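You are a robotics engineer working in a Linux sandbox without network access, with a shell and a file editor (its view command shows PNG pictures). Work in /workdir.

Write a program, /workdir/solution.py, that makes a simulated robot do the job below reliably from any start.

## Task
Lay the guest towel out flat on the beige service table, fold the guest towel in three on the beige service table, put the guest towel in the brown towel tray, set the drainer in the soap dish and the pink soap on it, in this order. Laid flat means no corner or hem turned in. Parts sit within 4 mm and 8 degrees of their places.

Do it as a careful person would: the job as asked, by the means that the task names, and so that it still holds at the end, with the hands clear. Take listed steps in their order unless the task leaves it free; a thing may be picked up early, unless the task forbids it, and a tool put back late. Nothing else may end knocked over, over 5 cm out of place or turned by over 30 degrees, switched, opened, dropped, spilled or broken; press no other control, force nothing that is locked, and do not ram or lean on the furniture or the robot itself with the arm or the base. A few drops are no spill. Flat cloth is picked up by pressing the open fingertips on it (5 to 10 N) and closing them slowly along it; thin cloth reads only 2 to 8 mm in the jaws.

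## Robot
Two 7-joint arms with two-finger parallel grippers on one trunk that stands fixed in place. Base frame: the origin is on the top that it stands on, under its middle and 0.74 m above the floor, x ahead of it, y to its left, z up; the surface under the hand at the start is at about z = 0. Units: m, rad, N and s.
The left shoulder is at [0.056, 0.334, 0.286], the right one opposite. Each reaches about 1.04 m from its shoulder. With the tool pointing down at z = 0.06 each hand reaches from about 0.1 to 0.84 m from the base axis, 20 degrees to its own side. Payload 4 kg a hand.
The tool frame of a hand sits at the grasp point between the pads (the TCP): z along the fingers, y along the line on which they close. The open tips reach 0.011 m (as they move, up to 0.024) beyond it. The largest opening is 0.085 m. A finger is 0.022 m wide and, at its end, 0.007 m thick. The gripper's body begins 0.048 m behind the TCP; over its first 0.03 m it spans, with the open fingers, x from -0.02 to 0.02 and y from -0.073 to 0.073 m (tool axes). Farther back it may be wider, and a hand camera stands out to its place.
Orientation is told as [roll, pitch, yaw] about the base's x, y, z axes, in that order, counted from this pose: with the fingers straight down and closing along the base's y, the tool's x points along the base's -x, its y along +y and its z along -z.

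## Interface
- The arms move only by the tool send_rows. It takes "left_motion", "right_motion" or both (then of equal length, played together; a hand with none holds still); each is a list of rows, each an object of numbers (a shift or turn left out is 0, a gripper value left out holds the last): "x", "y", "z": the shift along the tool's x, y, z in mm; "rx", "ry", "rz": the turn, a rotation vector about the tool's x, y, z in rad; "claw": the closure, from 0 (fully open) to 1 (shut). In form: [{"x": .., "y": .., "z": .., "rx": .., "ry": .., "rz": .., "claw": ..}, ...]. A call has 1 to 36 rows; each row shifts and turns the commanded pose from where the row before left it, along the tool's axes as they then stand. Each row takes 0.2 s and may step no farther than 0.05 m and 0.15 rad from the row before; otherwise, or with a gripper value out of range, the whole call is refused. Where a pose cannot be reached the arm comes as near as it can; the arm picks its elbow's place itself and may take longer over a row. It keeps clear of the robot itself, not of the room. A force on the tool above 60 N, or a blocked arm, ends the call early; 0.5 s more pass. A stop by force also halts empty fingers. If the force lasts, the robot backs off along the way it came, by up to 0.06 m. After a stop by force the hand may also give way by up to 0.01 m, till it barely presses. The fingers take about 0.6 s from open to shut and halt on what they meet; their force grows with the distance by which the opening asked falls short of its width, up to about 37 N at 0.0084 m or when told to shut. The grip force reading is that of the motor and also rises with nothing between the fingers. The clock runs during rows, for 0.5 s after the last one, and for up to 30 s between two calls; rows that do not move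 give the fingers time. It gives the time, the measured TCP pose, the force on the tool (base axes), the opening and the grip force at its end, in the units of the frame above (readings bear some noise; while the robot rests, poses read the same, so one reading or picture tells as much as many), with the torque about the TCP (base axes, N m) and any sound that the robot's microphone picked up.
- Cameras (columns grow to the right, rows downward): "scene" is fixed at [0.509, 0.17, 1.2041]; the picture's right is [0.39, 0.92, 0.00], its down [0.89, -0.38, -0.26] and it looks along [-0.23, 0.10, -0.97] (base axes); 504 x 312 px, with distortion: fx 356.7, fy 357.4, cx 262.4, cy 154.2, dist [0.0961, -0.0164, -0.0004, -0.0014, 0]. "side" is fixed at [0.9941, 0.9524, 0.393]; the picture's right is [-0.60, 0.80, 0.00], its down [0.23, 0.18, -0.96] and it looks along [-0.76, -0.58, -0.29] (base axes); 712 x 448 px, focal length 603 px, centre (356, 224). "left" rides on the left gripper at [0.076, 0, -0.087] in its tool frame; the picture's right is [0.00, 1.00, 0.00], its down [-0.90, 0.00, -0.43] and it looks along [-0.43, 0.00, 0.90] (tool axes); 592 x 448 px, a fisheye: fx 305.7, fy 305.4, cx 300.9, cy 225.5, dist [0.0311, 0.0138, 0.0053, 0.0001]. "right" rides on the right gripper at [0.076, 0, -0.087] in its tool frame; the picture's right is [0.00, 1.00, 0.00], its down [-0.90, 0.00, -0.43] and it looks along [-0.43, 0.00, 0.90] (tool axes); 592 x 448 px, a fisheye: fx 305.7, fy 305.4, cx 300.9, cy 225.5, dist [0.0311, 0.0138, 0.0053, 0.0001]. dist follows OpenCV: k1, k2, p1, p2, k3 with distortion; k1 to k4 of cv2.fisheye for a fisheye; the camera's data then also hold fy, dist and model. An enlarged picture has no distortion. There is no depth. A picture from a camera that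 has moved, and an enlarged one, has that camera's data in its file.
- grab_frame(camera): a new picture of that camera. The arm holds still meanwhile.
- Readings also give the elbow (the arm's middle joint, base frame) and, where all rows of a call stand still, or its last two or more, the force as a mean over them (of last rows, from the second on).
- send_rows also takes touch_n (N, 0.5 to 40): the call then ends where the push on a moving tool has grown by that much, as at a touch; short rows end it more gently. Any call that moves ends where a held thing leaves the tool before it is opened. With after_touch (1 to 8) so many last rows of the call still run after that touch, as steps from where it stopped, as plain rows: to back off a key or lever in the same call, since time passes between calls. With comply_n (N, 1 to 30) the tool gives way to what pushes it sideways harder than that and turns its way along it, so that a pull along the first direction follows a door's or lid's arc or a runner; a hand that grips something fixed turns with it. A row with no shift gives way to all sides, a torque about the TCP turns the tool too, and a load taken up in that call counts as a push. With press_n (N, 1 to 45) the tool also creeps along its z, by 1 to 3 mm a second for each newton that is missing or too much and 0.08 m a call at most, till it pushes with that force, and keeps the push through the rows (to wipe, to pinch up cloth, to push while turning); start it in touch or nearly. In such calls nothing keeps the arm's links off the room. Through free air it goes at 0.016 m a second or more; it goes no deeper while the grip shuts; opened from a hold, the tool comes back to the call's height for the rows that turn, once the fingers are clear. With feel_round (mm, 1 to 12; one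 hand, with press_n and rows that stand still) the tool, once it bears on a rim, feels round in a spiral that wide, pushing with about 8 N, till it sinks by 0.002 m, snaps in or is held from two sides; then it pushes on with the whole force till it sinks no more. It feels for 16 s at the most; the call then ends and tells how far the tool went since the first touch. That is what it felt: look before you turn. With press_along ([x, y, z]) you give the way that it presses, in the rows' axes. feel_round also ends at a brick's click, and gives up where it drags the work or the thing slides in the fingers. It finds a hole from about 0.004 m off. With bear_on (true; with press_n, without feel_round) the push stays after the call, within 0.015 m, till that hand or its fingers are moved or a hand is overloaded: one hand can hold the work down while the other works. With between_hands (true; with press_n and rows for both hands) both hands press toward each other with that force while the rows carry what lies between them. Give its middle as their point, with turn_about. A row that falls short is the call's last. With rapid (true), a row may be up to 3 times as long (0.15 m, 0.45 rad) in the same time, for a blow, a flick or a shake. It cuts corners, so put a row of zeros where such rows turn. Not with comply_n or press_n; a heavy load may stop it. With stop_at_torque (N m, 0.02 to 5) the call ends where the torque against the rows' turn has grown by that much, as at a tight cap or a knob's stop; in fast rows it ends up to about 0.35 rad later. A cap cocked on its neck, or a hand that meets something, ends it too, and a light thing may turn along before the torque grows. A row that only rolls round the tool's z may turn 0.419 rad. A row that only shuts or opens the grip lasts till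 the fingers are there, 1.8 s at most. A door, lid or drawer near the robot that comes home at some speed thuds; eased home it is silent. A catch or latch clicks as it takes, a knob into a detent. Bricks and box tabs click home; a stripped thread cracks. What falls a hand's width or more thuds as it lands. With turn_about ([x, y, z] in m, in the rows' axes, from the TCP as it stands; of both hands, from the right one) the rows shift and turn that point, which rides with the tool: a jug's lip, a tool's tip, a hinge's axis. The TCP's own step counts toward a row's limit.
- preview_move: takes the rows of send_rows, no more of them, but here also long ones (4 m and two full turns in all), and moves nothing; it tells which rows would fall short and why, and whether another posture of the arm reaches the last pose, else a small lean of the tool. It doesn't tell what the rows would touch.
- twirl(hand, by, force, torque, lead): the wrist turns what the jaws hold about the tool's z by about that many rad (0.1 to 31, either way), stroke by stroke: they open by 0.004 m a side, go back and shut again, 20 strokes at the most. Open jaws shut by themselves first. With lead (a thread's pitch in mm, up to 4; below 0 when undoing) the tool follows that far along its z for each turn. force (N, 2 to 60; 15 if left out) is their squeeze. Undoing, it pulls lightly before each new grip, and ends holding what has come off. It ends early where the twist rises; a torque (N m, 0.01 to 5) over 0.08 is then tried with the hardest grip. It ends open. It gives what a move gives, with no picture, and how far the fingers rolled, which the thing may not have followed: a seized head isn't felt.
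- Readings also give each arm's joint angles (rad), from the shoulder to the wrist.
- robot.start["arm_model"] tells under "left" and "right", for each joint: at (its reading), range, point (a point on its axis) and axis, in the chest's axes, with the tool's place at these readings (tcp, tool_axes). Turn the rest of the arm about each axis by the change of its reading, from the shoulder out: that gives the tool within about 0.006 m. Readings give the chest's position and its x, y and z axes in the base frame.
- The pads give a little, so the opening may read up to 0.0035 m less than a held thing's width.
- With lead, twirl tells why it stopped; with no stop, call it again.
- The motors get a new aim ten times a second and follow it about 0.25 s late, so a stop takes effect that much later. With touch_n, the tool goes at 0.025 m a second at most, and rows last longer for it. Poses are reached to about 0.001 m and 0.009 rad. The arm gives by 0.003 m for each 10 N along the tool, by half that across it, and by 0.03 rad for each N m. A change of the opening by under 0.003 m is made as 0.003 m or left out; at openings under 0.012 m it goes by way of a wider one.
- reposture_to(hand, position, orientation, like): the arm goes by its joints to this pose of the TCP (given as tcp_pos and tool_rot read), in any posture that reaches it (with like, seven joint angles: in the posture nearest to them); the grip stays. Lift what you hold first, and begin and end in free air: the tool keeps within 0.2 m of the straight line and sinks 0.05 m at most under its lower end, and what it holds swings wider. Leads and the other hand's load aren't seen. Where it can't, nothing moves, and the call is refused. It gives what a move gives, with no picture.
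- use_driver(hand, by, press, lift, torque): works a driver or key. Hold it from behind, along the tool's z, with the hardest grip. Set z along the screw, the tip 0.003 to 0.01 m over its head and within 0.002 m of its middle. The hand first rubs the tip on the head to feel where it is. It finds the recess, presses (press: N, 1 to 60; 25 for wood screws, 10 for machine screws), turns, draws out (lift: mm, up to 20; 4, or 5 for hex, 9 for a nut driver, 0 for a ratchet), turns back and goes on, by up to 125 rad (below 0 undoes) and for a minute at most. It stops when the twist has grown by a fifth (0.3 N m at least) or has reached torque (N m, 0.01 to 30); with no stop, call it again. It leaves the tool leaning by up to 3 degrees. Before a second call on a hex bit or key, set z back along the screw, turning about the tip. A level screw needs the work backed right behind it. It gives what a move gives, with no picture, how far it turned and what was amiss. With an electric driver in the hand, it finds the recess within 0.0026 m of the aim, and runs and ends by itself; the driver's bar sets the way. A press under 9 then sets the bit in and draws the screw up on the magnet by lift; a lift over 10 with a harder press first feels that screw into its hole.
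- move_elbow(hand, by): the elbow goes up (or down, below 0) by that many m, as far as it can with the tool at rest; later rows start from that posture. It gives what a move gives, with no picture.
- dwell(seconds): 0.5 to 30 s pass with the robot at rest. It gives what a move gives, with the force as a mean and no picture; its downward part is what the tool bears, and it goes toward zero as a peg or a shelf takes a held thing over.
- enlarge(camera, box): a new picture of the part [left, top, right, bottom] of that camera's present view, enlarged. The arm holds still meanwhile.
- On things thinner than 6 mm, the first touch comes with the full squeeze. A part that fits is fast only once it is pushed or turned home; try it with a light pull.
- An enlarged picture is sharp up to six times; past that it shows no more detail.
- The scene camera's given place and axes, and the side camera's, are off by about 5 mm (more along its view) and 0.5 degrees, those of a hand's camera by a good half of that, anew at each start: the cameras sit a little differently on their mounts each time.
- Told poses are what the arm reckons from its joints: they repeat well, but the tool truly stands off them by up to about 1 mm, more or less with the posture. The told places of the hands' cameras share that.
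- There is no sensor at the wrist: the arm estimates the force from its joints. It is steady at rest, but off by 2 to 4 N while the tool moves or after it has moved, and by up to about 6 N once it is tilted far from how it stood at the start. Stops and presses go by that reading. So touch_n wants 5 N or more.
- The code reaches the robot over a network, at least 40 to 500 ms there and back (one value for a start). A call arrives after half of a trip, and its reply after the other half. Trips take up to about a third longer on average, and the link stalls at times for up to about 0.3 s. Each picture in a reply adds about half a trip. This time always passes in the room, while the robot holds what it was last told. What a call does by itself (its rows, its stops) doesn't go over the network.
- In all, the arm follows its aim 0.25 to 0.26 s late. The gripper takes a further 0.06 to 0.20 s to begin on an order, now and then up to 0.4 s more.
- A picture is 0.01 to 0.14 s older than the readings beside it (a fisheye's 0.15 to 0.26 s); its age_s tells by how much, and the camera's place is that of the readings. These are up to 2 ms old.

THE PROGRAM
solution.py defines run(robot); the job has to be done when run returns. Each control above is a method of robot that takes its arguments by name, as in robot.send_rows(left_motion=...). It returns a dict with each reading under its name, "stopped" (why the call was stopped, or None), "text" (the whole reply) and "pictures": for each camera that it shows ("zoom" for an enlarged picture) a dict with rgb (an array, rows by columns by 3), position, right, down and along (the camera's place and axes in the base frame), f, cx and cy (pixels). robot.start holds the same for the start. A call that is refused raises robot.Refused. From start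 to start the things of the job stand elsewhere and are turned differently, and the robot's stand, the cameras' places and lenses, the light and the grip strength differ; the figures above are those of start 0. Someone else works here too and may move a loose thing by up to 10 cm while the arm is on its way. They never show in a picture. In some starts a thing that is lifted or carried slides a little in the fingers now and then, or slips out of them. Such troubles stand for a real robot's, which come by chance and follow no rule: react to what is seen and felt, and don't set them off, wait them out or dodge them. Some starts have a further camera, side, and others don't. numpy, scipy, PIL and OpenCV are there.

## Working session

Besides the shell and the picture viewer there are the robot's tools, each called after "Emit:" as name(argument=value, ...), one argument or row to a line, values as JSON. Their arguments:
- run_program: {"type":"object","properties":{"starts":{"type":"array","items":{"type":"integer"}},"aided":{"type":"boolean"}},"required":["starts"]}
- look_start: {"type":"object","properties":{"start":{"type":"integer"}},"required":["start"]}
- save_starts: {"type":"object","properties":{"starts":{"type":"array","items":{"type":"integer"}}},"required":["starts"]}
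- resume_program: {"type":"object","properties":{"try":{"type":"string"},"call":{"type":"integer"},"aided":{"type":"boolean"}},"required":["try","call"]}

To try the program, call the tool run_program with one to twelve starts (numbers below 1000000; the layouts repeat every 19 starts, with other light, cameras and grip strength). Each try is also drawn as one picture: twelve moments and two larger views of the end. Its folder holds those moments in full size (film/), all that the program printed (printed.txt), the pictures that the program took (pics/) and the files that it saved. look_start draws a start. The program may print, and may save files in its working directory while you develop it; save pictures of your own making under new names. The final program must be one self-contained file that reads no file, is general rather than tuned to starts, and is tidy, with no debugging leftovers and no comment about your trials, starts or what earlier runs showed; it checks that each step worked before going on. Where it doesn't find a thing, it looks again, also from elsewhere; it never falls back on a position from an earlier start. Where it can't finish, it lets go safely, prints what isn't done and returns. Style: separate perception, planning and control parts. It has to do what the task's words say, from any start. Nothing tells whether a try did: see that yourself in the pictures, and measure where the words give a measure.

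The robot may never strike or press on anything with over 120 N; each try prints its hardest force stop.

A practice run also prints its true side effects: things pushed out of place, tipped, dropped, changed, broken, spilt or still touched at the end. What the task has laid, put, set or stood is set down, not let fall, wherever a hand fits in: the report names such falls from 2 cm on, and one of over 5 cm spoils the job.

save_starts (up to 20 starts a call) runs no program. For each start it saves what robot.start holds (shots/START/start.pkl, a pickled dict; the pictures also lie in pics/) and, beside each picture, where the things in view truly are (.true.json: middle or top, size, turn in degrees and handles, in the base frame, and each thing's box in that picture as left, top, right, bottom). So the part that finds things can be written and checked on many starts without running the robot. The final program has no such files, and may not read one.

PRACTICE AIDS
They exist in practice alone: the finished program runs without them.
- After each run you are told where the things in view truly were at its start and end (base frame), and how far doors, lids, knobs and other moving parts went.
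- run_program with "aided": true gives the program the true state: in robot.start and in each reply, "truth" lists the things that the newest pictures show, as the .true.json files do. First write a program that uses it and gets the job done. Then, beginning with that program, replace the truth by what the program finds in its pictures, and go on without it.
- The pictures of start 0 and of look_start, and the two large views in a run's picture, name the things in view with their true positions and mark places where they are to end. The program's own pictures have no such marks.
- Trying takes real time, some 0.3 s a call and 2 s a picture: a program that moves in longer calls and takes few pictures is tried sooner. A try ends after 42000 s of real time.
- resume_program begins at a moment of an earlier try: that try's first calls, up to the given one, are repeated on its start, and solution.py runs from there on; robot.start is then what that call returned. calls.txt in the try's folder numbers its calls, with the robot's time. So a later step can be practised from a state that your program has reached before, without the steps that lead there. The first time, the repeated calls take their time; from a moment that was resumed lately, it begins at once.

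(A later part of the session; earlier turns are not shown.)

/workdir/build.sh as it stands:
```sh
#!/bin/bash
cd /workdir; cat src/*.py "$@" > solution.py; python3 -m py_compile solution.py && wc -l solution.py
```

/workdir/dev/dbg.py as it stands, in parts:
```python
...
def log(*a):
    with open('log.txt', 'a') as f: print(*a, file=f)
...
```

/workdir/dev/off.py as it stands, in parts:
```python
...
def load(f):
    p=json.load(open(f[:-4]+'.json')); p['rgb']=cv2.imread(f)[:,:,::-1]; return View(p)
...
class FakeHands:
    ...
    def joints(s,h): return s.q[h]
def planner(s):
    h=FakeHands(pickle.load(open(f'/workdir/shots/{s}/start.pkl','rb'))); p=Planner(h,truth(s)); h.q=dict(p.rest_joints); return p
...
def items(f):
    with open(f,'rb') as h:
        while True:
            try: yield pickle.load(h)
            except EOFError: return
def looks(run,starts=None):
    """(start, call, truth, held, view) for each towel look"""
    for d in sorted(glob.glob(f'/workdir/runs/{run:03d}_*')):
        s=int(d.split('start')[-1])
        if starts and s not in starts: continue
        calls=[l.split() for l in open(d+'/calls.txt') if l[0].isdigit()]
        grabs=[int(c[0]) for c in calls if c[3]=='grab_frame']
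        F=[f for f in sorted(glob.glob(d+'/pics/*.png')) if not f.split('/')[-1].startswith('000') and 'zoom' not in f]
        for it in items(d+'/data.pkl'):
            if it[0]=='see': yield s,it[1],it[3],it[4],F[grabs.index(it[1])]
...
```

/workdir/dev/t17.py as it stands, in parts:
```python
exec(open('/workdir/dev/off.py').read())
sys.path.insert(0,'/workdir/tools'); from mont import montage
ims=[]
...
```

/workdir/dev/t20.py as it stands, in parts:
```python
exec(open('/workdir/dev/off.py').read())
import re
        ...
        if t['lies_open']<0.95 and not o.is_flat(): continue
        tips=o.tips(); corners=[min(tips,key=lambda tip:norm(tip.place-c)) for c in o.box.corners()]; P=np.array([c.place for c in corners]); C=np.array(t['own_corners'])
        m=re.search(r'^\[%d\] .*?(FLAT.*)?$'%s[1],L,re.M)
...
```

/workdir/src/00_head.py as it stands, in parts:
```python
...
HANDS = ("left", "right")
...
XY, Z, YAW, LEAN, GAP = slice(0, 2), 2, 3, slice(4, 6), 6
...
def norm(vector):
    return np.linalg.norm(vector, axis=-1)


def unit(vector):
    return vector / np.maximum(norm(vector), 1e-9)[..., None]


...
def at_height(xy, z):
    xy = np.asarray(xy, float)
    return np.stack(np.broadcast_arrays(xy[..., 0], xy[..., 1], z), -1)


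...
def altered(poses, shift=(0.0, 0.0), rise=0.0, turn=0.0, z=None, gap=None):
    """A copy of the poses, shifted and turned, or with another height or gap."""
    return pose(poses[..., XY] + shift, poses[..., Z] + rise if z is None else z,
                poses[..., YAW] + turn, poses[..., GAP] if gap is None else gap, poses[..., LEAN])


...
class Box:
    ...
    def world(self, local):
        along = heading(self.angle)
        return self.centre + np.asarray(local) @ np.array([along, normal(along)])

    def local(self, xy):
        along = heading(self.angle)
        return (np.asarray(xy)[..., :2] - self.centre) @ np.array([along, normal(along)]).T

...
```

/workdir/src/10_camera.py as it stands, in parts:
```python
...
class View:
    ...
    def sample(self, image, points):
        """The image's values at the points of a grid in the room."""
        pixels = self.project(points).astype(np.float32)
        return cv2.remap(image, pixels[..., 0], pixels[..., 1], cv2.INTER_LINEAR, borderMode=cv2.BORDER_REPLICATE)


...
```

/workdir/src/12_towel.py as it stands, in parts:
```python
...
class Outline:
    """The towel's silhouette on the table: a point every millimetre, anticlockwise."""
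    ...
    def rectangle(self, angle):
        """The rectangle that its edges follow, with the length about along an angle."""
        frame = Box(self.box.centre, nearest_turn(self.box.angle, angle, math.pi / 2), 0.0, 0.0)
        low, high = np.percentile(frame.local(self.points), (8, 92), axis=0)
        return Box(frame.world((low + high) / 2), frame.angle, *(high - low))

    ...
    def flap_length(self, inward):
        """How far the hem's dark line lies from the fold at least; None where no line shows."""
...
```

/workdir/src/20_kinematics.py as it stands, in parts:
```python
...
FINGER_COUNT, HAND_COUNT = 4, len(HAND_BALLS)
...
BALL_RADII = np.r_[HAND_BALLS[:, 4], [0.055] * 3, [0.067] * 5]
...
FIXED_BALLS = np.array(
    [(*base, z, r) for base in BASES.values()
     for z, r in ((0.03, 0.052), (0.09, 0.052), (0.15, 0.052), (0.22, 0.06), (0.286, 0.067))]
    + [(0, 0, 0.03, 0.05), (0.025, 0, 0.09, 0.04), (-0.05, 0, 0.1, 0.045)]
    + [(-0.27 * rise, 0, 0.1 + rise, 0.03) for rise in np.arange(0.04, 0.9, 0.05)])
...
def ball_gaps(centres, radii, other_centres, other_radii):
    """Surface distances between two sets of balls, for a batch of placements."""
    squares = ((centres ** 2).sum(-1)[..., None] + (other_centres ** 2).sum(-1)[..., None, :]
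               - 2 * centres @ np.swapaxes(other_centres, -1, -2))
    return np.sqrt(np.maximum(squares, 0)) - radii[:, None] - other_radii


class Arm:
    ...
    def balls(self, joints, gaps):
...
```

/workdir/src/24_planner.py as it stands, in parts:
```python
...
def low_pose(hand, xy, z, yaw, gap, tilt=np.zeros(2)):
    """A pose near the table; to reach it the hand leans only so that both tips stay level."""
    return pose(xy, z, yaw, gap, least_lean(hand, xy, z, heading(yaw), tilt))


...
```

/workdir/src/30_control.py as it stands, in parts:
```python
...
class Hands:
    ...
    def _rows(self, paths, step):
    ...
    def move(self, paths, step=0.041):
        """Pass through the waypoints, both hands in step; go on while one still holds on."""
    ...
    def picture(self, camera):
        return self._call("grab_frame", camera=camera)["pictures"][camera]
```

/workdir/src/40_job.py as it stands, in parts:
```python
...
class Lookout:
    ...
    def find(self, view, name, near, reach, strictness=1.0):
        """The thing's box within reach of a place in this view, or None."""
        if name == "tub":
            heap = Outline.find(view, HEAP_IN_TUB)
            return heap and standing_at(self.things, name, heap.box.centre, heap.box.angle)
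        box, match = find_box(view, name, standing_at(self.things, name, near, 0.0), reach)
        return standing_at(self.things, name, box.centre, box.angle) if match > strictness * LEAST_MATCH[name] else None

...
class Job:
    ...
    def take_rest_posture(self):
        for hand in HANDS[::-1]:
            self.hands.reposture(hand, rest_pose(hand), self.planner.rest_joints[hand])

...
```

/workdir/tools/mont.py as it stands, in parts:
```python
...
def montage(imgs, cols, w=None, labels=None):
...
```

View /workdir/view/m.jpg

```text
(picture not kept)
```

```bash
cd /workdir && grep -h -B0 "tighten" runs/018_*/log.txt | cut -c6-120 | awk '{print $3}' | sort | uniq -c; for f in runs/018_*/log.txt; do grep -E "pinch|tighten|lifted" $f | grep -B1 -A1 tighten | grep -v "^--" | sed 's/touch z.*dt/dt/; s/  */ /g' | tr '\n' ' ' | sed 's/ pinch/\npinch/g'; done | cut -c1-200 | head -42; grep -c pinch runs/018_*/log.txt | cut -d: -f2 | paste -sd+ | bc
```

```text
    109 
     62 2
     27 4
     21 6

pinch [60] dt 6.3 [(0.0077, 0.0065, 19.8), (0.0091, 0.0068, 8.1)]  tighten calls 6 dt 20.1 [(0.0065, 20.1), (0.0068, 14.1)]  lifted [(0.0052, 31.6), (0.0044, 32.1)] 
pinch [82] dt 6.5 [(0.0031, 0.0125, 30.1), (0.0054, 0.0081, 9.4)]  tighten calls 2 dt 2.9 [(0.0125, 30.1), (0.0065, 32.3)]  lifted [(0.012, 29.2), (0.0065, 31.9)] 
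pinch [116] dt 6.4 [(0.0048, 0.006, 3.1), (0.0043, 0.0073, 8.9)]  tighten calls 6 dt 21.0 [(0.0052, 7.0), (0.0047, 32.2)]  lifted [(0.0047, 6.0), (0.0047, 31.7)] 
pinch [136] dt 6.8 [(0.0028, 0.0044, 31.3), (0.0033, 0.0073, 8.9)]  tighten calls 4 dt 11.0 [(0.0044, 32.1), (0.0036, 31.6)]  lifted [(0.0044, 31.7), (0.0036, 31.9)] 
pinch [154] dt 6.5 [(0.0026, 0.0073, 5.4)]  tighten calls 6 dt 20.9 [(0.0057, 4.7)]  lifted [(0.0057, 4.7)] 
pinch [174] dt 6.5 [(0.007, 0.0, 25.5), (-0.0004, 0.0044, 5.9)]  tighten calls 4 dt 9.2 [(0.0, 25.7), (0.0029, 31.9)] LETGO [179] <run_path>.Setback: a
pinch came up empty {'left': 0.0, 'right': 0.0029} 
pinch [192] dt 6.2 [(0.0031, 0.0065, 8.3)]  tighten calls 2 dt 3.6 [(0.0044, 32.0)]  lifted [(0.0039, 32.4)] 
pinch [208] dt 6.4 [(0.0029, 0.0075, 8.1), (0.0109, 0.0052, 5.4)]  tighten calls 6 dt 17.4 [(0.0065, 17.5), (0.0031, 31.8)]  lifted [(0.006, 17.4), (0.0031, 31.9)] 
pinch [230] dt 6.5 [(0.003, 0.0075, 6.0), (-0.0002, 0.0065, 3.9)]  tighten calls 6 dt 21.2 [(0.0044, 31.8), (0.0057, 6.6)]  lifted [(0.0044, 32.3), (0.0057, 7.5)] 
pinch [252] dt 6.4 [(0.0032, 0.0036, 31.4), (0.0029, 0.0068, 8.1)]  tighten calls 2 dt 3.8 [(0.0036, 31.9), (0.0044, 31.8)]  lifted [(0.0031, 32.2), (0.0039, 31.9)] 
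pinch [270] dt 6.2 [(0.0032, 0.0052, 23.7), (0.003, 0.0083, 10.3)]  tighten calls 2 dt 3.8 [(0.0052, 23.4), (0.0044, 31.4)]  lifted [(0.0047, 21.8), (0.0044, 31.9)] 
pinch [299] dt 6.2 [(0.0064, 0.0075, 4.7), (0.0032, 0.006, 8.9)]  tighten calls 2 dt 4.7 [(0.0039, 31.6), (0.0044, 31.4)]  lifted [(0.0039, 31.2), (0.0044, 31.1)] 
pinch [34] dt 11.0 [(0.0137, 0.0091, 19.0), (-0.0002, 0.0073, 4.5)]  tighten calls 2 dt 3.8 [(0.0091, 19.1), (0.0049, 22.2)]  lifted [(0.0084, 16.8), (0.0049, 21.8)] 
pinch [54] dt 6.9 [(0.0029, 0.008, 5.0), (0.0037, 0.0049, 14.3)]  tighten calls 2 dt 4.4 [(0.0049, 22.0), (0.0049, 14.9)]  lifted [(0.0049, 21.9), (0.0049, 14.4)] 
pinch [74] dt 6.6 [(0.003, 0.0066, 5.3), (0.0042, 0.0101, 20.9)]  tighten calls 6 dt 23.3 [(0.0059, 4.6), (0.0095, 19.9)]  lifted [(0.0059, 4.9), (0.0105, 21.3)] 
pinch [113] dt 6.7 [(0.003, 0.0077, 6.1), (0.0045, 0.0073, 6.5)]  tighten calls 2 dt 3.6 [(0.0049, 22.3), (0.0053, 22.1)]  lifted [(0.0049, 21.9), (0.0046, 21.5)] 
pinch [144] dt 6.7 [(0.0025, 0.0059, 9.6), (0.0071, 0.0077, 7.1)]  tighten calls 4 dt 16.5 [(0.0046, 22.2), (0.0049, 14.2)]  lifted [(0.0046, 22.2), (0.0049, 13.8)] 
pinch [34] dt 6.7 [(0.0058, 0.0069, 10.5), (0.0083, 0.0056, 3.9)]  tighten calls 4 dt 10.8 [(0.0041, 42.7), (0.0036, 42.8)]  lifted [(0.0041, 42.7), (0.0036, 43.0)] 
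pinch [68] dt 6.9 [(0.0024, 0.0041, 42.1), (0.0027, 0.0056, 9.4)]  tighten calls 2 dt 3.4 [(0.0041, 42.5), (0.0041, 42.6)]  lifted [(0.0041, 43.1), (0.0041, 42.6)] 
pinch [83] dt 6.8 [(0.0027, 0.0064, 8.6), (0.0043, 0.0043, 42.5)]  tighten calls 2 dt 4.1 [(0.0043, 42.5), (0.0043, 43.2)]  lifted [(0.0043, 43.2), (0.0041, 43.1)] 
pinch [226] dt 6.7 [(0.0075, 0.006, 7.1)]  tighten calls 6 dt 23.0 [(0.0056, 10.0)]  lifted [(0.0056, 10.3)] 
pinch [246] dt 6.7 [(-0.0003, 0.0056, 7.9), (0.0048, 0.0108, 38.3)]  tighten calls 2 dt 4.4 [(0.0041, 43.3), (0.0108, 38.4)]  lifted [(0.0041, 43.3), (0.0108, 36.7)] 
pinch [264] dt 6.9 [(0.0028, 0.0071, 10.1), (0.0026, 0.0069, 6.2)]  tighten calls 4 dt 11.5 [(0.0048, 42.8), (0.0041, 43.0)]  lifted [(0.0048, 42.4), (0.0041, 43.3)] 
pinch [284] dt 6.7 [(0.005, 0.0041, 42.9), (0.0057, 0.0052, 10.7)]  tighten calls 4 dt 10.6 [(0.0041, 42.4), (0.0041, 42.5)]  lifted [(0.0041, 42.8), (0.0041, 43.0)] 
pinch [301] dt 6.5 [(0.0025, 0.0064, 7.7), (0.0055, 0.0069, 5.2)]  tighten calls 2 dt 5.4 [(0.0041, 42.7), (0.0041, 43.1)]  lifted [(0.0041, 42.6), (0.0041, 42.9)] 
pinch [50] dt 6.5 [(0.0059, 0.0072, 16.7), (0.0073, 0.0072, 9.0)]  tighten calls 4 dt 9.3 [(0.0072, 17.3), (0.0056, 26.0)]  lifted [(0.0068, 15.8), (0.0056, 25.4)] 
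pinch [84] dt 6.4 [(0.0029, 0.0076, 8.0), (0.008, 0.0068, 2.6)]  tighten calls 4 dt 10.4 [(0.0048, 25.6), (0.004, 25.7)]  lifted [(0.0048, 25.8), (0.004, 25.1)] 
pinch [102] dt 6.3 [(0.0022, 0.0064, 7.7), (0.0026, 0.006, 8.3)]  tighten calls 4 dt 10.3 [(0.0044, 25.6), (0.0044, 26.2)]  lifted [(0.0044, 25.9), (0.0044, 25.7)] 
pinch [120] dt 6.3 [(0.0029, 0.0064, 7.5), (0.0027, 0.0064, 6.6)]  tighten calls 2 dt 4.2 [(0.0044, 25.9), (0.0044, 25.9)]  lifted [(0.0044, 26.0), (0.0044, 26.3)] 
pinch [135] dt 7.2 [(0.003, 0.0064, 6.6), (0.0077, 0.004, 20.8)]  tighten calls 2 dt 2.9 [(0.0044, 25.4), (0.004, 20.3)]  lifted [(0.0044, 25.4), (0.0036, 20.6)] 
pinch [202] dt 6.6 [(0.0025, 0.006, 7.0), (0.0051, 0.0084, 19.2)]  tighten calls 2 dt 3.4 [(0.0044, 26.3), (0.0084, 20.1)]  lifted [(0.0044, 25.5), (0.008, 18.6)] 
pinch [236] dt 6.4 [(0.0052, 0.0044, 26.0), (0.0048, 0.0068, 8.0)]  tighten calls 2 dt 4.2 [(0.0044, 25.7), (0.0044, 25.9)]  lifted [(0.0044, 26.4), (0.0044, 25.6)] 
pinch [251] dt 6.5 [(0.0047, 0.0072, 2.4), (0.0042, 0.0068, 10.5)]  tighten calls 2 dt 3.6 [(0.0044, 26.0), (0.0048, 26.6)]  lifted [(0.0044, 25.5), (0.0044, 26.1)] 
pinch [34] dt 6.5 [(-0.0006, 0.0076, 7.4), (0.0081, 0.0127, 25.5)]  tighten calls 4 dt 14.7 [(0.0065, 12.4), (0.0127, 26.0)]  lifted [(0.0065, 12.5), (0.0123, 26.0)] 
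pinch [66] dt 6.6 [(0.0046, 0.0061, 4.4), (0.0078, 0.0029, 25.6)]  tighten calls 2 dt 3.0 [(0.004, 26.2), (0.0029, 25.9)]  lifted [(0.004, 26.2), (0.0025, 25.8)] 
pinch [84] dt 6.6 [(0.0034, 0.0065, 7.2), (0.003, 0.0061, 6.1)]  tighten calls 6 dt 17.9 [(0.0044, 25.9), (0.0032, 25.2)]  lifted [(0.0044, 25.7), (0.0032, 25.7)] 
pinch [106] dt 6.8 [(0.003, 0.0061, 8.9), (0.0031, 0.0061, 8.1)]  tighten calls 2 dt 4.2 [(0.0044, 25.7), (0.0044, 25.4)]  lifted [(0.0044, 25.6), (0.0044, 25.6)] 
pinch [138] dt 6.7 [(0.0028, 0.0065, 6.2), (0.0035, 0.0076, 4.8)]  tighten calls 2 dt 3.9 [(0.0044, 26.0), (0.0051, 17.8)]  lifted [(0.0044, 25.7), (0.0051, 18.6)] 
pinch [182] dt 6.5 [(0.0076, 0.0131, 25.6), (0.0026, 0.0061, 7.8)]  tighten calls 2 dt 4.0 [(0.0131, 26.2), (0.0044, 26.1)]  lifted [(0.0087, 17.9), (0.0044, 25.5)] 
pinch [200] dt 2.7 [(0.0032, 0.0061, 19.5), (0.0045, 0.0065, 6.3)]  tighten calls 2 dt 3.9 [(0.0061, 20.1), (0.0047, 25.7)]  lifted [(0.0047, 17.7), (0.0047, 25.8)] bash: bc: command not found
```

```bash
cd /workdir && cat > tools/f2.py <<'EOF'
exec(open('/workdir/dev/off.py').read())
sys.path.insert(0,'/workdir/tools'); from mont import montage
import re
run,want=int(sys.argv[1]),int(sys.argv[2]); ims=[]
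for d in sorted(glob.glob(f'/workdir/runs/{run:03d}_*')):
    calls=[l.split() for l in open(d+'/calls.txt') if l[0].isdigit()]; grabs=[int(c[0]) for c in calls if c[3]=='grab_frame']
    F=[f for f in sorted(glob.glob(d+'/pics/*.png')) if not f.split('/')[-1].startswith('000')]
    prev=0; L=open(d+'/log.txt').read()
    for it in items(d+'/data.pkl'):
        if it[0]!='see': continue
        if it[6]==want and (prev==want-1 if len(sys.argv)<4 else prev==want):
            v=load(F[grabs.index(it[1])]); o=Outline.find(v); b=o.rectangle(it[7]); h=0.1 if want==2 else 0.18
            g=np.stack(np.meshgrid(np.arange(-h,h,0.0008),np.arange(-0.17,0.17,0.0008)),-1); im=v.sample(v.rgb,at_height(b.world(g),0.012))[...,::-1]
            im=np.clip(im*170/np.percentile(im[...,1],70),0,255).astype(np.uint8).copy()
            for c in it[3]['own_corners']: p=(b.local(np.array(c))+[h,0.17])/0.0008; cv2.circle(im,(int(p[0]),int(p[1])),3,(0,0,255),-1); cv2.putText(im,str(round(c[2]*1e3)),(int(p[0])+4,int(p[1])),0,0.45,(0,0,255),1)
            for c in it[4]: p=(b.local(np.array(c))+[h,0.17])/0.0008; cv2.circle(im,(int(p[0]),int(p[1])),3,(255,0,0),-1)
            fl=o.flap_length(it[7]); cv2.putText(im,f"s{d.split('start')[-1]} #{it[1]} L{b.length:.3f} {fl and round(fl,3)}",(2,14),0,0.5,(0,0,0),2); ims.append(im)
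        prev=it[6]
cv2.imwrite('/workdir/view/m.jpg',montage(ims,9 if want==2 else 6,210 if want==2 else 315),[1,90])
EOF
python3 tools/f2.py 18 2
```

```text
(no output)
```

View /workdir/view/m.jpg

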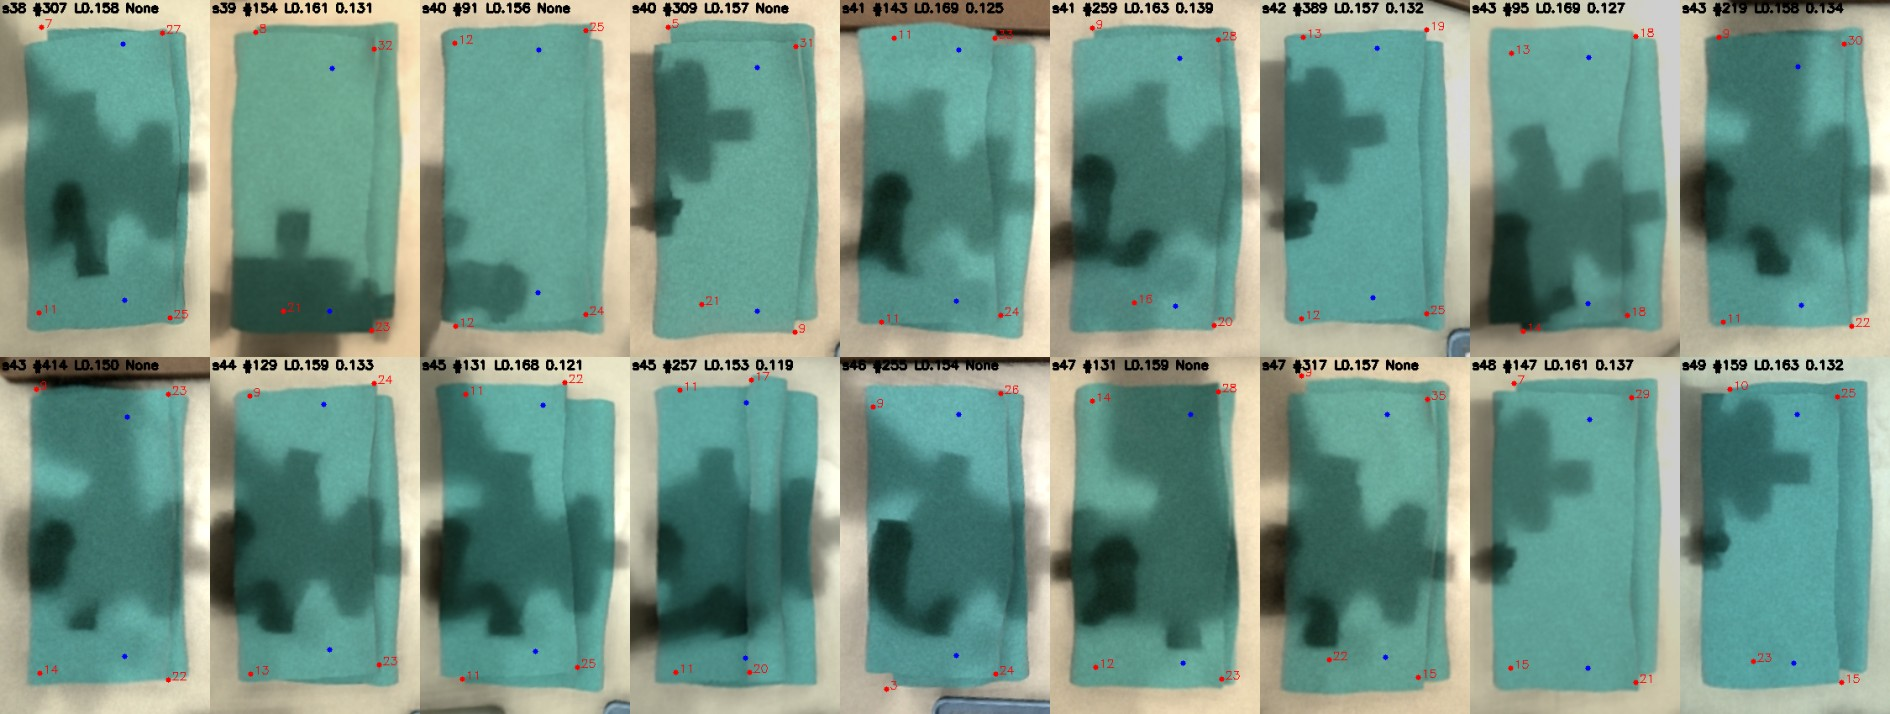

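```bash
cd /workdir && python3 tools/f2.py 18 1; grep -B12 -A3 "fell short" runs/018_start42/log.txt | cut -c1-420 | grep -v "lower\|find"; grep -B14 "no place to look" runs/018_start45/log.txt | cut -c1-300| grep -v "lower\|find"
```

```text
  > _fold [282]
     take corner dist [0.031, 0.027] {'l': (array([ 0.108, -0.104,  0.005,  2.084, -0.   ,  0.   ]), array([ 0.278, -0.008,  0.027,  2.084, -0.305, -0.172])), 'r': (array([ 0.222, -0.307,  0.005,  2.084, -0.295,  0.523]), array([ 0.392, -0.211,  0.027,  2.084, -0.305, -0.172]))}
     pinch [289] touch z 0.0008 0.0062 dt 6.7 [(0.0034, 0.0084, 5.1), (0.0087, 0.0065, 5.6)]
     release [289] {'left': (0.0084, 5.1), 'right': (0.0065, 5.6)}
     release [291] {'left': (0.0065, 5.7), 'right': (0.0055, 4.8)}
     release [293] {'right': (0.0051, 5.7)}
     tighten calls 6 dt 22.3 [(0.0047, 26.0), (0.0047, 6.3)]
     !! [296] miss 0.004 None {'left': (array([ 0.117, -0.099,  0.031,  2.084, -0.046, -0.026,  0.   ]), 0.0047, [-1.6, -0.7, 0.6]), 'right': (array([ 0.231, -0.302,  0.031,  2.084, -0.291,  0.41 ,  0.   ]), 0.0047, [-0.7, 1.7, 0.8])} t: 833.0 | left_tcp_pos: [0.1177, -0.0975, 0.0519] | left_tool_rot: [0.052, 0.002, 2.084] | left_wrist_force: [-1.6, -0.7, 0.6] | left_wrist_torque: [0.08, -0.74, 0.06]
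     lifted [(0.0047, 25.8), (0.0047, 6.4)]
     !! [297] miss 0.124 None {'left': (array([ 0.278, -0.008,  0.027,  2.084, -0.305, -0.172,  0.   ]), 0.0044, [0.3, 0.3, 1.0]), 'right': (array([ 0.392, -0.211,  0.027,  2.084, -0.305, -0.172,  0.   ]), 0.0047, [-1.4, 0.6, -0.1])} t: 836.5 | left_tcp_pos: [0.1787, -0.0643, 0.0916] | left_tool_rot: [0.152, 0.0, 2.079] | left_wrist_force: [0.3, 0.3, 1.0] | left_wrist_torque: [-0.19, -0.48, 0.16] | le
LETGO [297] <run_path>.Setback: a hand fell short {'left': 0.0044, 'right': 0.0047}
     release [299] {'left': (0.0044, 26.2), 'right': (0.0047, 6.2)}
     !! [301] miss 0.051 None {'left': (array([ 0.174, -0.067,  0.13 ,  2.08 , -0.136, -0.074,  0.05 ]), 0.0496, [0.4, 0.1, 1.0]), 'right': (array([ 0.306, -0.258,  0.13 ,  2.079, -0.157, -0.084,  0.05 ]), 0.0496, [-0.6, -1.6, 0.3])} t: 848.3 | left_tcp_pos: [0.177, -0.0652, 0.103] | left_tool_rot: [0.155, -0.002, 2.08] | left_wrist_force: [0.4, 0.1, 1.0] | left_wrist_torque: [0.07, -0.13, 0.24] | lef
  STATE {'drainer': (array([ 0., 94.]), 0.0, 0.024), 'soap': (array([ 0., 80.]), 0.0, 0.026)} wall 9944 cpu 48
  > _stow [257]
LOCATE [259] towel tray [ 0.462 -0.427] err mm [2.649 1.675] deg 0.3 top 0.0
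     take corner dist [0.04] {'r': (array([ 0.469, -0.219,  0.005,  3.265,  0.   ,  0.   ]), array([ 0.384, -0.447,  0.029,  1.82 ,  0.   ,  0.   ]))}
     pinch [264] touch z 0.0045 dt 2.2 [(0.0106, 0.0163, 24.9)]
     lifted [(0.0139, 22.3)]
     release [267] {'right': (0.0132, 20.8)}
[271] t=698.8 wall=7831 folds 2 area 0.0416 box 0.306x0.153 open 0.34 top 0.036 sides [0.27  0.084 0.267 0.065] cz [0.013 0.025 0.018 0.01 ]  
     NEAT True folds 2 L 0.148 W 0.291 dev 0.013 flap 0.08400000000000005 leeway 1.2 tray -0.017
LOCATE [273] soap tray [0.583 0.203] err mm [2.622 2.837] deg 0.2 top 0.0
LETGO [277] <run_path>.Setback: found no place to look from {'left': 0.0847, 'right': 0.0852}
```

View /workdir/view/m.jpg

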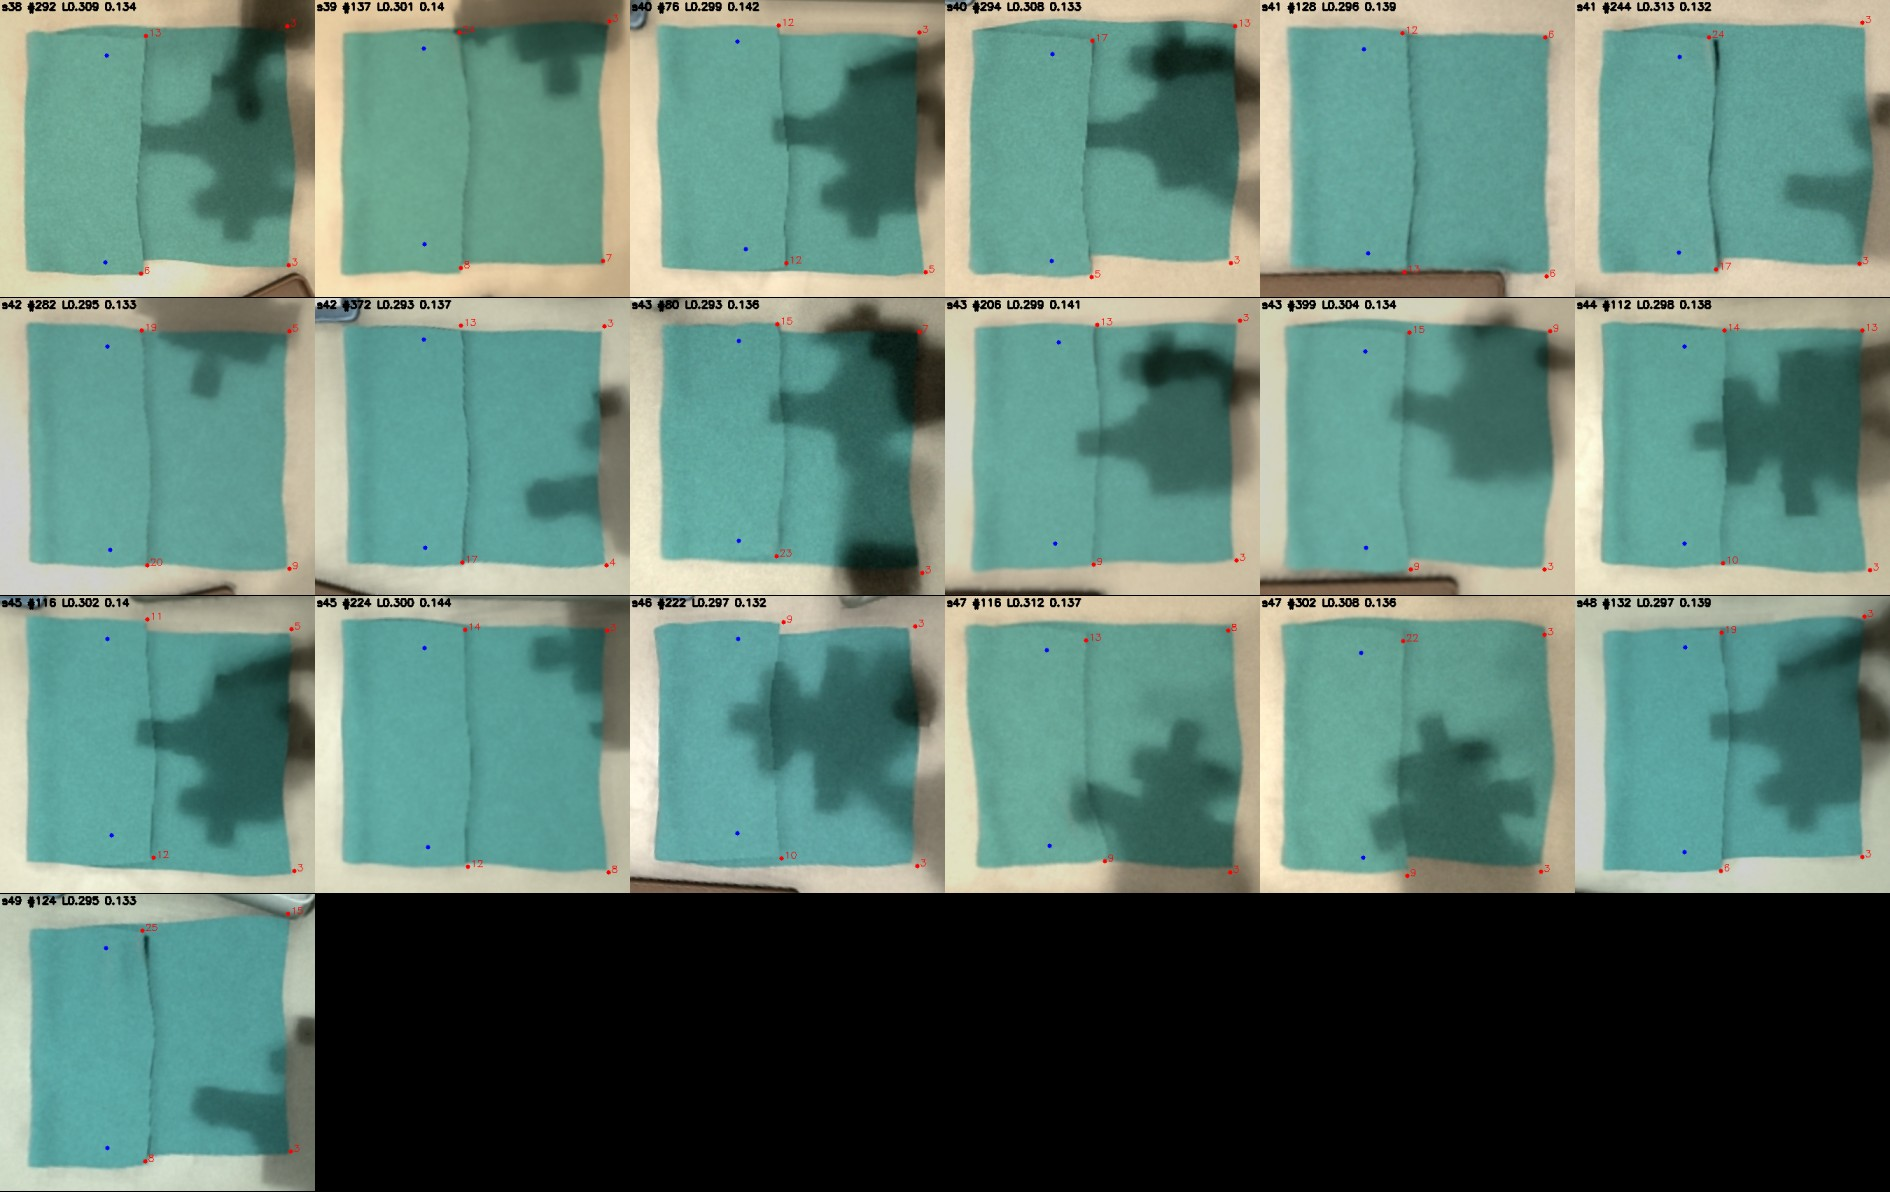

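```bash
cd /workdir && cat > dev/r6.py <<'EOF'
def run(robot):
    job = Job(robot); H = job.hands; job.take_rest_posture()
    A = {'left': np.array([0.108,-0.104,0.005,2.084,0,0,0.05]), 'right': np.array([0.222,-0.307,0.005,2.084,-0.295,0.523,0.05])}
    E = {'left': np.array([0.278,-0.008,0.027,2.084,-0.305,-0.172,0.05]), 'right': np.array([0.392,-0.211,0.027,2.084,-0.305,-0.172,0.05])}
    def go(p):
        try: H.move(p)
        except Setback as e: log('SETBACK', e)
        log(H.reading['text'][:1500])
    go({h: altered(A[h], z=0.1) for h in HANDS}); go({h: altered(A[h], z=0.01) for h in HANDS})
    way = unit(E['left'][XY]-A['left'][XY]); reach = norm(E['left'][XY]-A['left'][XY])
    C = {h: [low_pose(h, A[h][XY]+way*reach*(1-math.cos(math.pi*s))/2, 0.027*s+0.06*math.sin(math.pi*s), 2.084, 0.05, -s*0.35*way) for s in (0.15,0.3,0.5,0.7,0.85,1.0)] for h in HANDS}
    log(C)
    rows = H._rows(C, 0.041); log(robot.preview_move(**{h+'_motion': list(map(H._row, [H.aim[h], *p], p)) for h, p in rows.items()})['text'])
    for k in range(6):
        go({h: C[h][k] for h in HANDS})
        B = {h: job.planner.arms[h].balls(H.joints(h)[None], np.array([0.05])) for h in HANDS}
        G = ball_gaps(B['left'], BALL_RADII, B['right'], BALL_RADII)[0]; log('arm-arm', G.min(), np.unravel_index(G.argmin(), G.shape))
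        for h in HANDS: G = ball_gaps(B[h], BALL_RADII, FIXED_BALLS[:, :3], FIXED_BALLS[:, 3])[0][:HAND_COUNT+5]; log(h, 'fixed', G.min(), np.unravel_index(G.argmin(), G.shape))
    H.picture('scene')
EOF
./build.sh dev/dbg.py dev/r6.py; sed -n '296,304p' runs/018_start42/calls.txt | cut -c1-250
```

```text
1911 solution.py
296 833.0 s send_rows
297 836.5 s send_rows
298 840.3 s send_rows
299 844.2 s send_rows
300 846.3 s send_rows
301 848.3 s send_rows
302 853.5 s reposture_to
303 862.5 s reposture_to
304 866.4 s send_rows
```

Emit:
run_program(
  starts=[42],
  aided=true,
)

```text
start 42: the program ran to its end; ended at 31 s after 12 calls; force stops 0; side effects: none; picture: runs/019_start42/film.png
truly, at the start (base frame, m): guest towel middle [0.324, 0.195, 0.024], its own corners [[0.447, 0.19, 0.007], [0.403, 0.285, 0.007], [0.204, 0.227, 0.024], [0.22, 0.103, 0.048]], 27% lying open; beige service table top [0.33, -0.15, 0.0], turned 90.0 degrees; towel tray top [0.477, -0.377, 0.004], turned 107.0 degrees; soap drainer middle [0.58, 0.214, 0.014], turned 180.0 degrees; guest soap middle [0.58, 0.294, 0.015], turned 180.0 degrees; soap dish middle [0.58, 0.12, 0.012], turned 180.0 degrees; soap tray middle [0.58, 0.2, 0.006], turned 90.0 degrees; laundry tub middle [0.322, 0.197, 0.033], turned 106.0 degrees; brown towel tray middle [0.477, -0.377, 0.011], turned 107.0 degrees
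truly, at the end (base frame, m): guest towel middle [0.324, 0.195, 0.024], its own corners [[0.447, 0.19, 0.007], [0.403, 0.285, 0.007], [0.204, 0.227, 0.024], [0.22, 0.103, 0.048]], 27% lying open; beige service table top [0.33, -0.15, 0.0], turned 90.0 degrees; towel tray top [0.477, -0.377, 0.004], turned 107.0 degrees; soap drainer middle [0.58, 0.214, 0.014], turned 180.0 degrees; guest soap middle [0.58, 0.294, 0.015], turned 180.0 degrees; brown towel tray middle [0.477, -0.377, 0.011], turned 107.0 degrees; laundry tub middle [0.322, 0.197, 0.033], turned 106.0 degrees; soap dish middle [0.58, 0.12, 0.012], turned 180.0 degrees; soap tray middle [0.58, 0.2, 0.006], turned 90.0 degrees
```

```bash
cd /workdir && sed 's/left_wrist_force.*//; ' runs/019_start42/log.txt | grep -v "^\(left\|right\)_\(wrist\|open\|grasp\|tool\)\|^chest" | cut -c1-420
```

```text
t: 20.8
left_tcp_pos: [0.1076, -0.1044, 0.1246]

left_joint angles: [0.925, 0.682, -0.826, 1.791, 0.607, 0.942, -0.955]
left_elbow: [0.2231, 0.126, 0.6149]
right_tcp_pos: [0.2289, -0.319, 0.1201]
right_joint angles: [-0.415, 0.429, 0.122, 2.339, -0.412, 0.956, -0.18]
right_elbow: [0.2191, -0.4059, 0.6679]
left joints allow a turn about the tool's z of: [4.538, -3.316]
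right joints allow a turn about the tool's z of: [4.189, -5.76]
t: 22.3
left_tcp_pos: [0.1083, -0.1042, 0.0343]

left_joint angles: [1.021, 0.82, -0.67, 1.866, 0.747, 0.726, -1.065]
left_elbow: [0.225, 0.074, 0.5761]
right_tcp_pos: [0.2288, -0.3189, 0.0303]
right_joint angles: [-0.475, 0.728, 0.047, 2.379, -0.557, 0.649, 0.01]
right_elbow: [0.3071, -0.4629, 0.6001]
left joints allow a turn about the tool's z of: [4.538, -3.316]
right joints allow a turn about the tool's z of: [4.189, -5.411]
{'left': [array([ 0.117, -0.099,  0.031,  2.084, -0.046, -0.026,  0.05 ]), array([ 0.143, -0.084,  0.057,  2.084, -0.091, -0.052,  0.05 ]), array([ 0.193, -0.056,  0.073,  2.084, -0.152, -0.086,  0.05 ]), array([ 0.243, -0.028,  0.067,  2.084, -0.213, -0.12 ,  0.05 ]), array([ 0.269, -0.013,  0.05 ,  2.084, -0.259, -0.146,  0.05 ]), array([ 0.278, -0.008,  0.027,  2.084, -0.305, -0.172,  0.05 ])], 'right': [array([ 0
every row is in reach
t: 23.9
left_tcp_pos: [0.1189, -0.0973, 0.0563]

left_joint angles: [0.923, 0.775, -0.728, 1.894, 0.705, 0.723, -0.988]
left_elbow: [0.2421, 0.102, 0.5891]
right_tcp_pos: [0.2379, -0.311, 0.0528]
right_joint angles: [-0.307, 0.59, 0.093, 2.4, -0.525, 0.658, -0.164]
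right_elbow: [0.2822, -0.406, 0.635]
left joints allow a turn about the tool's z of: [4.538, -3.491]
right joints allow a turn about the tool's z of: [4.014, -5.585]
arm-arm 0.12370674743874463 (np.int64(10), np.int64(11))
left fixed 0.04670247790958453 (np.int64(11), np.int64(11))
right fixed 0.07940947319178004 (np.int64(4), np.int64(6))
t: 25.4
left_tcp_pos: [0.1443, -0.0834, 0.0808]

left_joint angles: [0.744, 0.747, -0.836, 1.913, 0.656, 0.749, -0.862]
left_elbow: [0.2729, 0.144, 0.5981]
right_tcp_pos: [0.2618, -0.2913, 0.0807]
right_joint angles: [0.176, 0.375, 0.222, 2.424, -0.36, 0.583, -0.688]
right_elbow: [0.2141, -0.308, 0.677]
left joints allow a turn about the tool's z of: [4.363, -3.665]
right joints allow a turn about the tool's z of: [3.316, -5.934]
arm-arm 0.08489213122055672 (np.int64(10), np.int64(11))
left fixed 0.07566916499908544 (np.int64(4), np.int64(11))
right fixed 0.09683235168862817 (np.int64(6), np.int64(7))
t: 26.9
left_tcp_pos: [0.1977, -0.0533, 0.0975]

left_joint angles: [0.473, 0.742, -0.939, 1.943, 0.606, 0.756, -0.649]
left_elbow: [0.3129, 0.21, 0.6]
right_tcp_pos: [0.3108, -0.2563, 0.0974]
right_joint angles: [0.721, 0.41, 0.51, 2.255, -0.22, 0.703, -1.11]
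right_elbow: [0.192, -0.222, 0.6702]
left joints allow a turn about the tool's z of: [4.363, -3.84]
right joints allow a turn about the tool's z of: [2.793, -5.934]
arm-arm 0.05722100075892342 (np.int64(10), np.int64(11))
left fixed 0.10554565510988989 (np.int64(4), np.int64(11))
right fixed 0.14639696288847395 (np.int64(6), np.int64(8))
t: 28.2
left_tcp_pos: [0.2476, -0.0248, 0.0911]

left_joint angles: [0.269, 0.799, -0.981, 1.934, 0.588, 0.771, -0.461]
left_elbow: [0.3499, 0.259, 0.5833]
right_tcp_pos: [0.3619, -0.2274, 0.0909]
right_joint angles: [0.703, 0.562, 0.482, 2.012, -0.244, 0.881, -1.134]
right_elbow: [0.2371, -0.1879, 0.64]
left joints allow a turn about the tool's z of: [4.189, -4.189]
right joints allow a turn about the tool's z of: [2.618, -5.76]
arm-arm 0.057865668994380476 (np.int64(10), np.int64(11))
left fixed 0.1442135577787938 (np.int64(4), np.int64(11))
right fixed 0.20266891623269578 (np.int64(21), np.int64(9))
t: 29.4
left_tcp_pos: [0.2751, -0.0096, 0.0733]

left_joint angles: [0.162, 0.883, -0.99, 1.913, 0.59, 0.773, -0.342]
left_elbow: [0.3789, 0.2859, 0.557]
right_tcp_pos: [0.3891, -0.2131, 0.0742]
right_joint angles: [0.684, 0.674, 0.463, 1.874, -0.264, 0.963, -1.143]
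right_elbow: [0.269, -0.168, 0.6131]
left joints allow a turn about the tool's z of: [4.014, -4.189]
right joints allow a turn about the tool's z of: [2.618, -5.76]
arm-arm 0.05838097054808088 (np.int64(10), np.int64(11))
left fixed 0.16700278148606187 (np.int64(4), np.int64(11))
right fixed 0.2026795563833746 (np.int64(21), np.int64(9))
t: 30.5
left_tcp_pos: [0.2854, -0.0037, 0.0503]

left_joint angles: [0.12, 0.958, -0.981, 1.909, 0.628, 0.747, -0.307]
left_elbow: [0.4, 0.2968, 0.5321]
right_tcp_pos: [0.3998, -0.2067, 0.0497]
right_joint angles: [0.672, 0.77, 0.445, 1.798, -0.276, 0.995, -1.152]
right_elbow: [0.2949, -0.1509, 0.586]
left joints allow a turn about the tool's z of: [3.84, -4.363]
right joints allow a turn about the tool's z of: [2.443, -5.585]
arm-arm 0.05810457853943189 (np.int64(10), np.int64(11))
left fixed 0.1762343340438044 (np.int64(4), np.int64(11))
right fixed 0.2026889635726709 (np.int64(21), np.int64(9))
```

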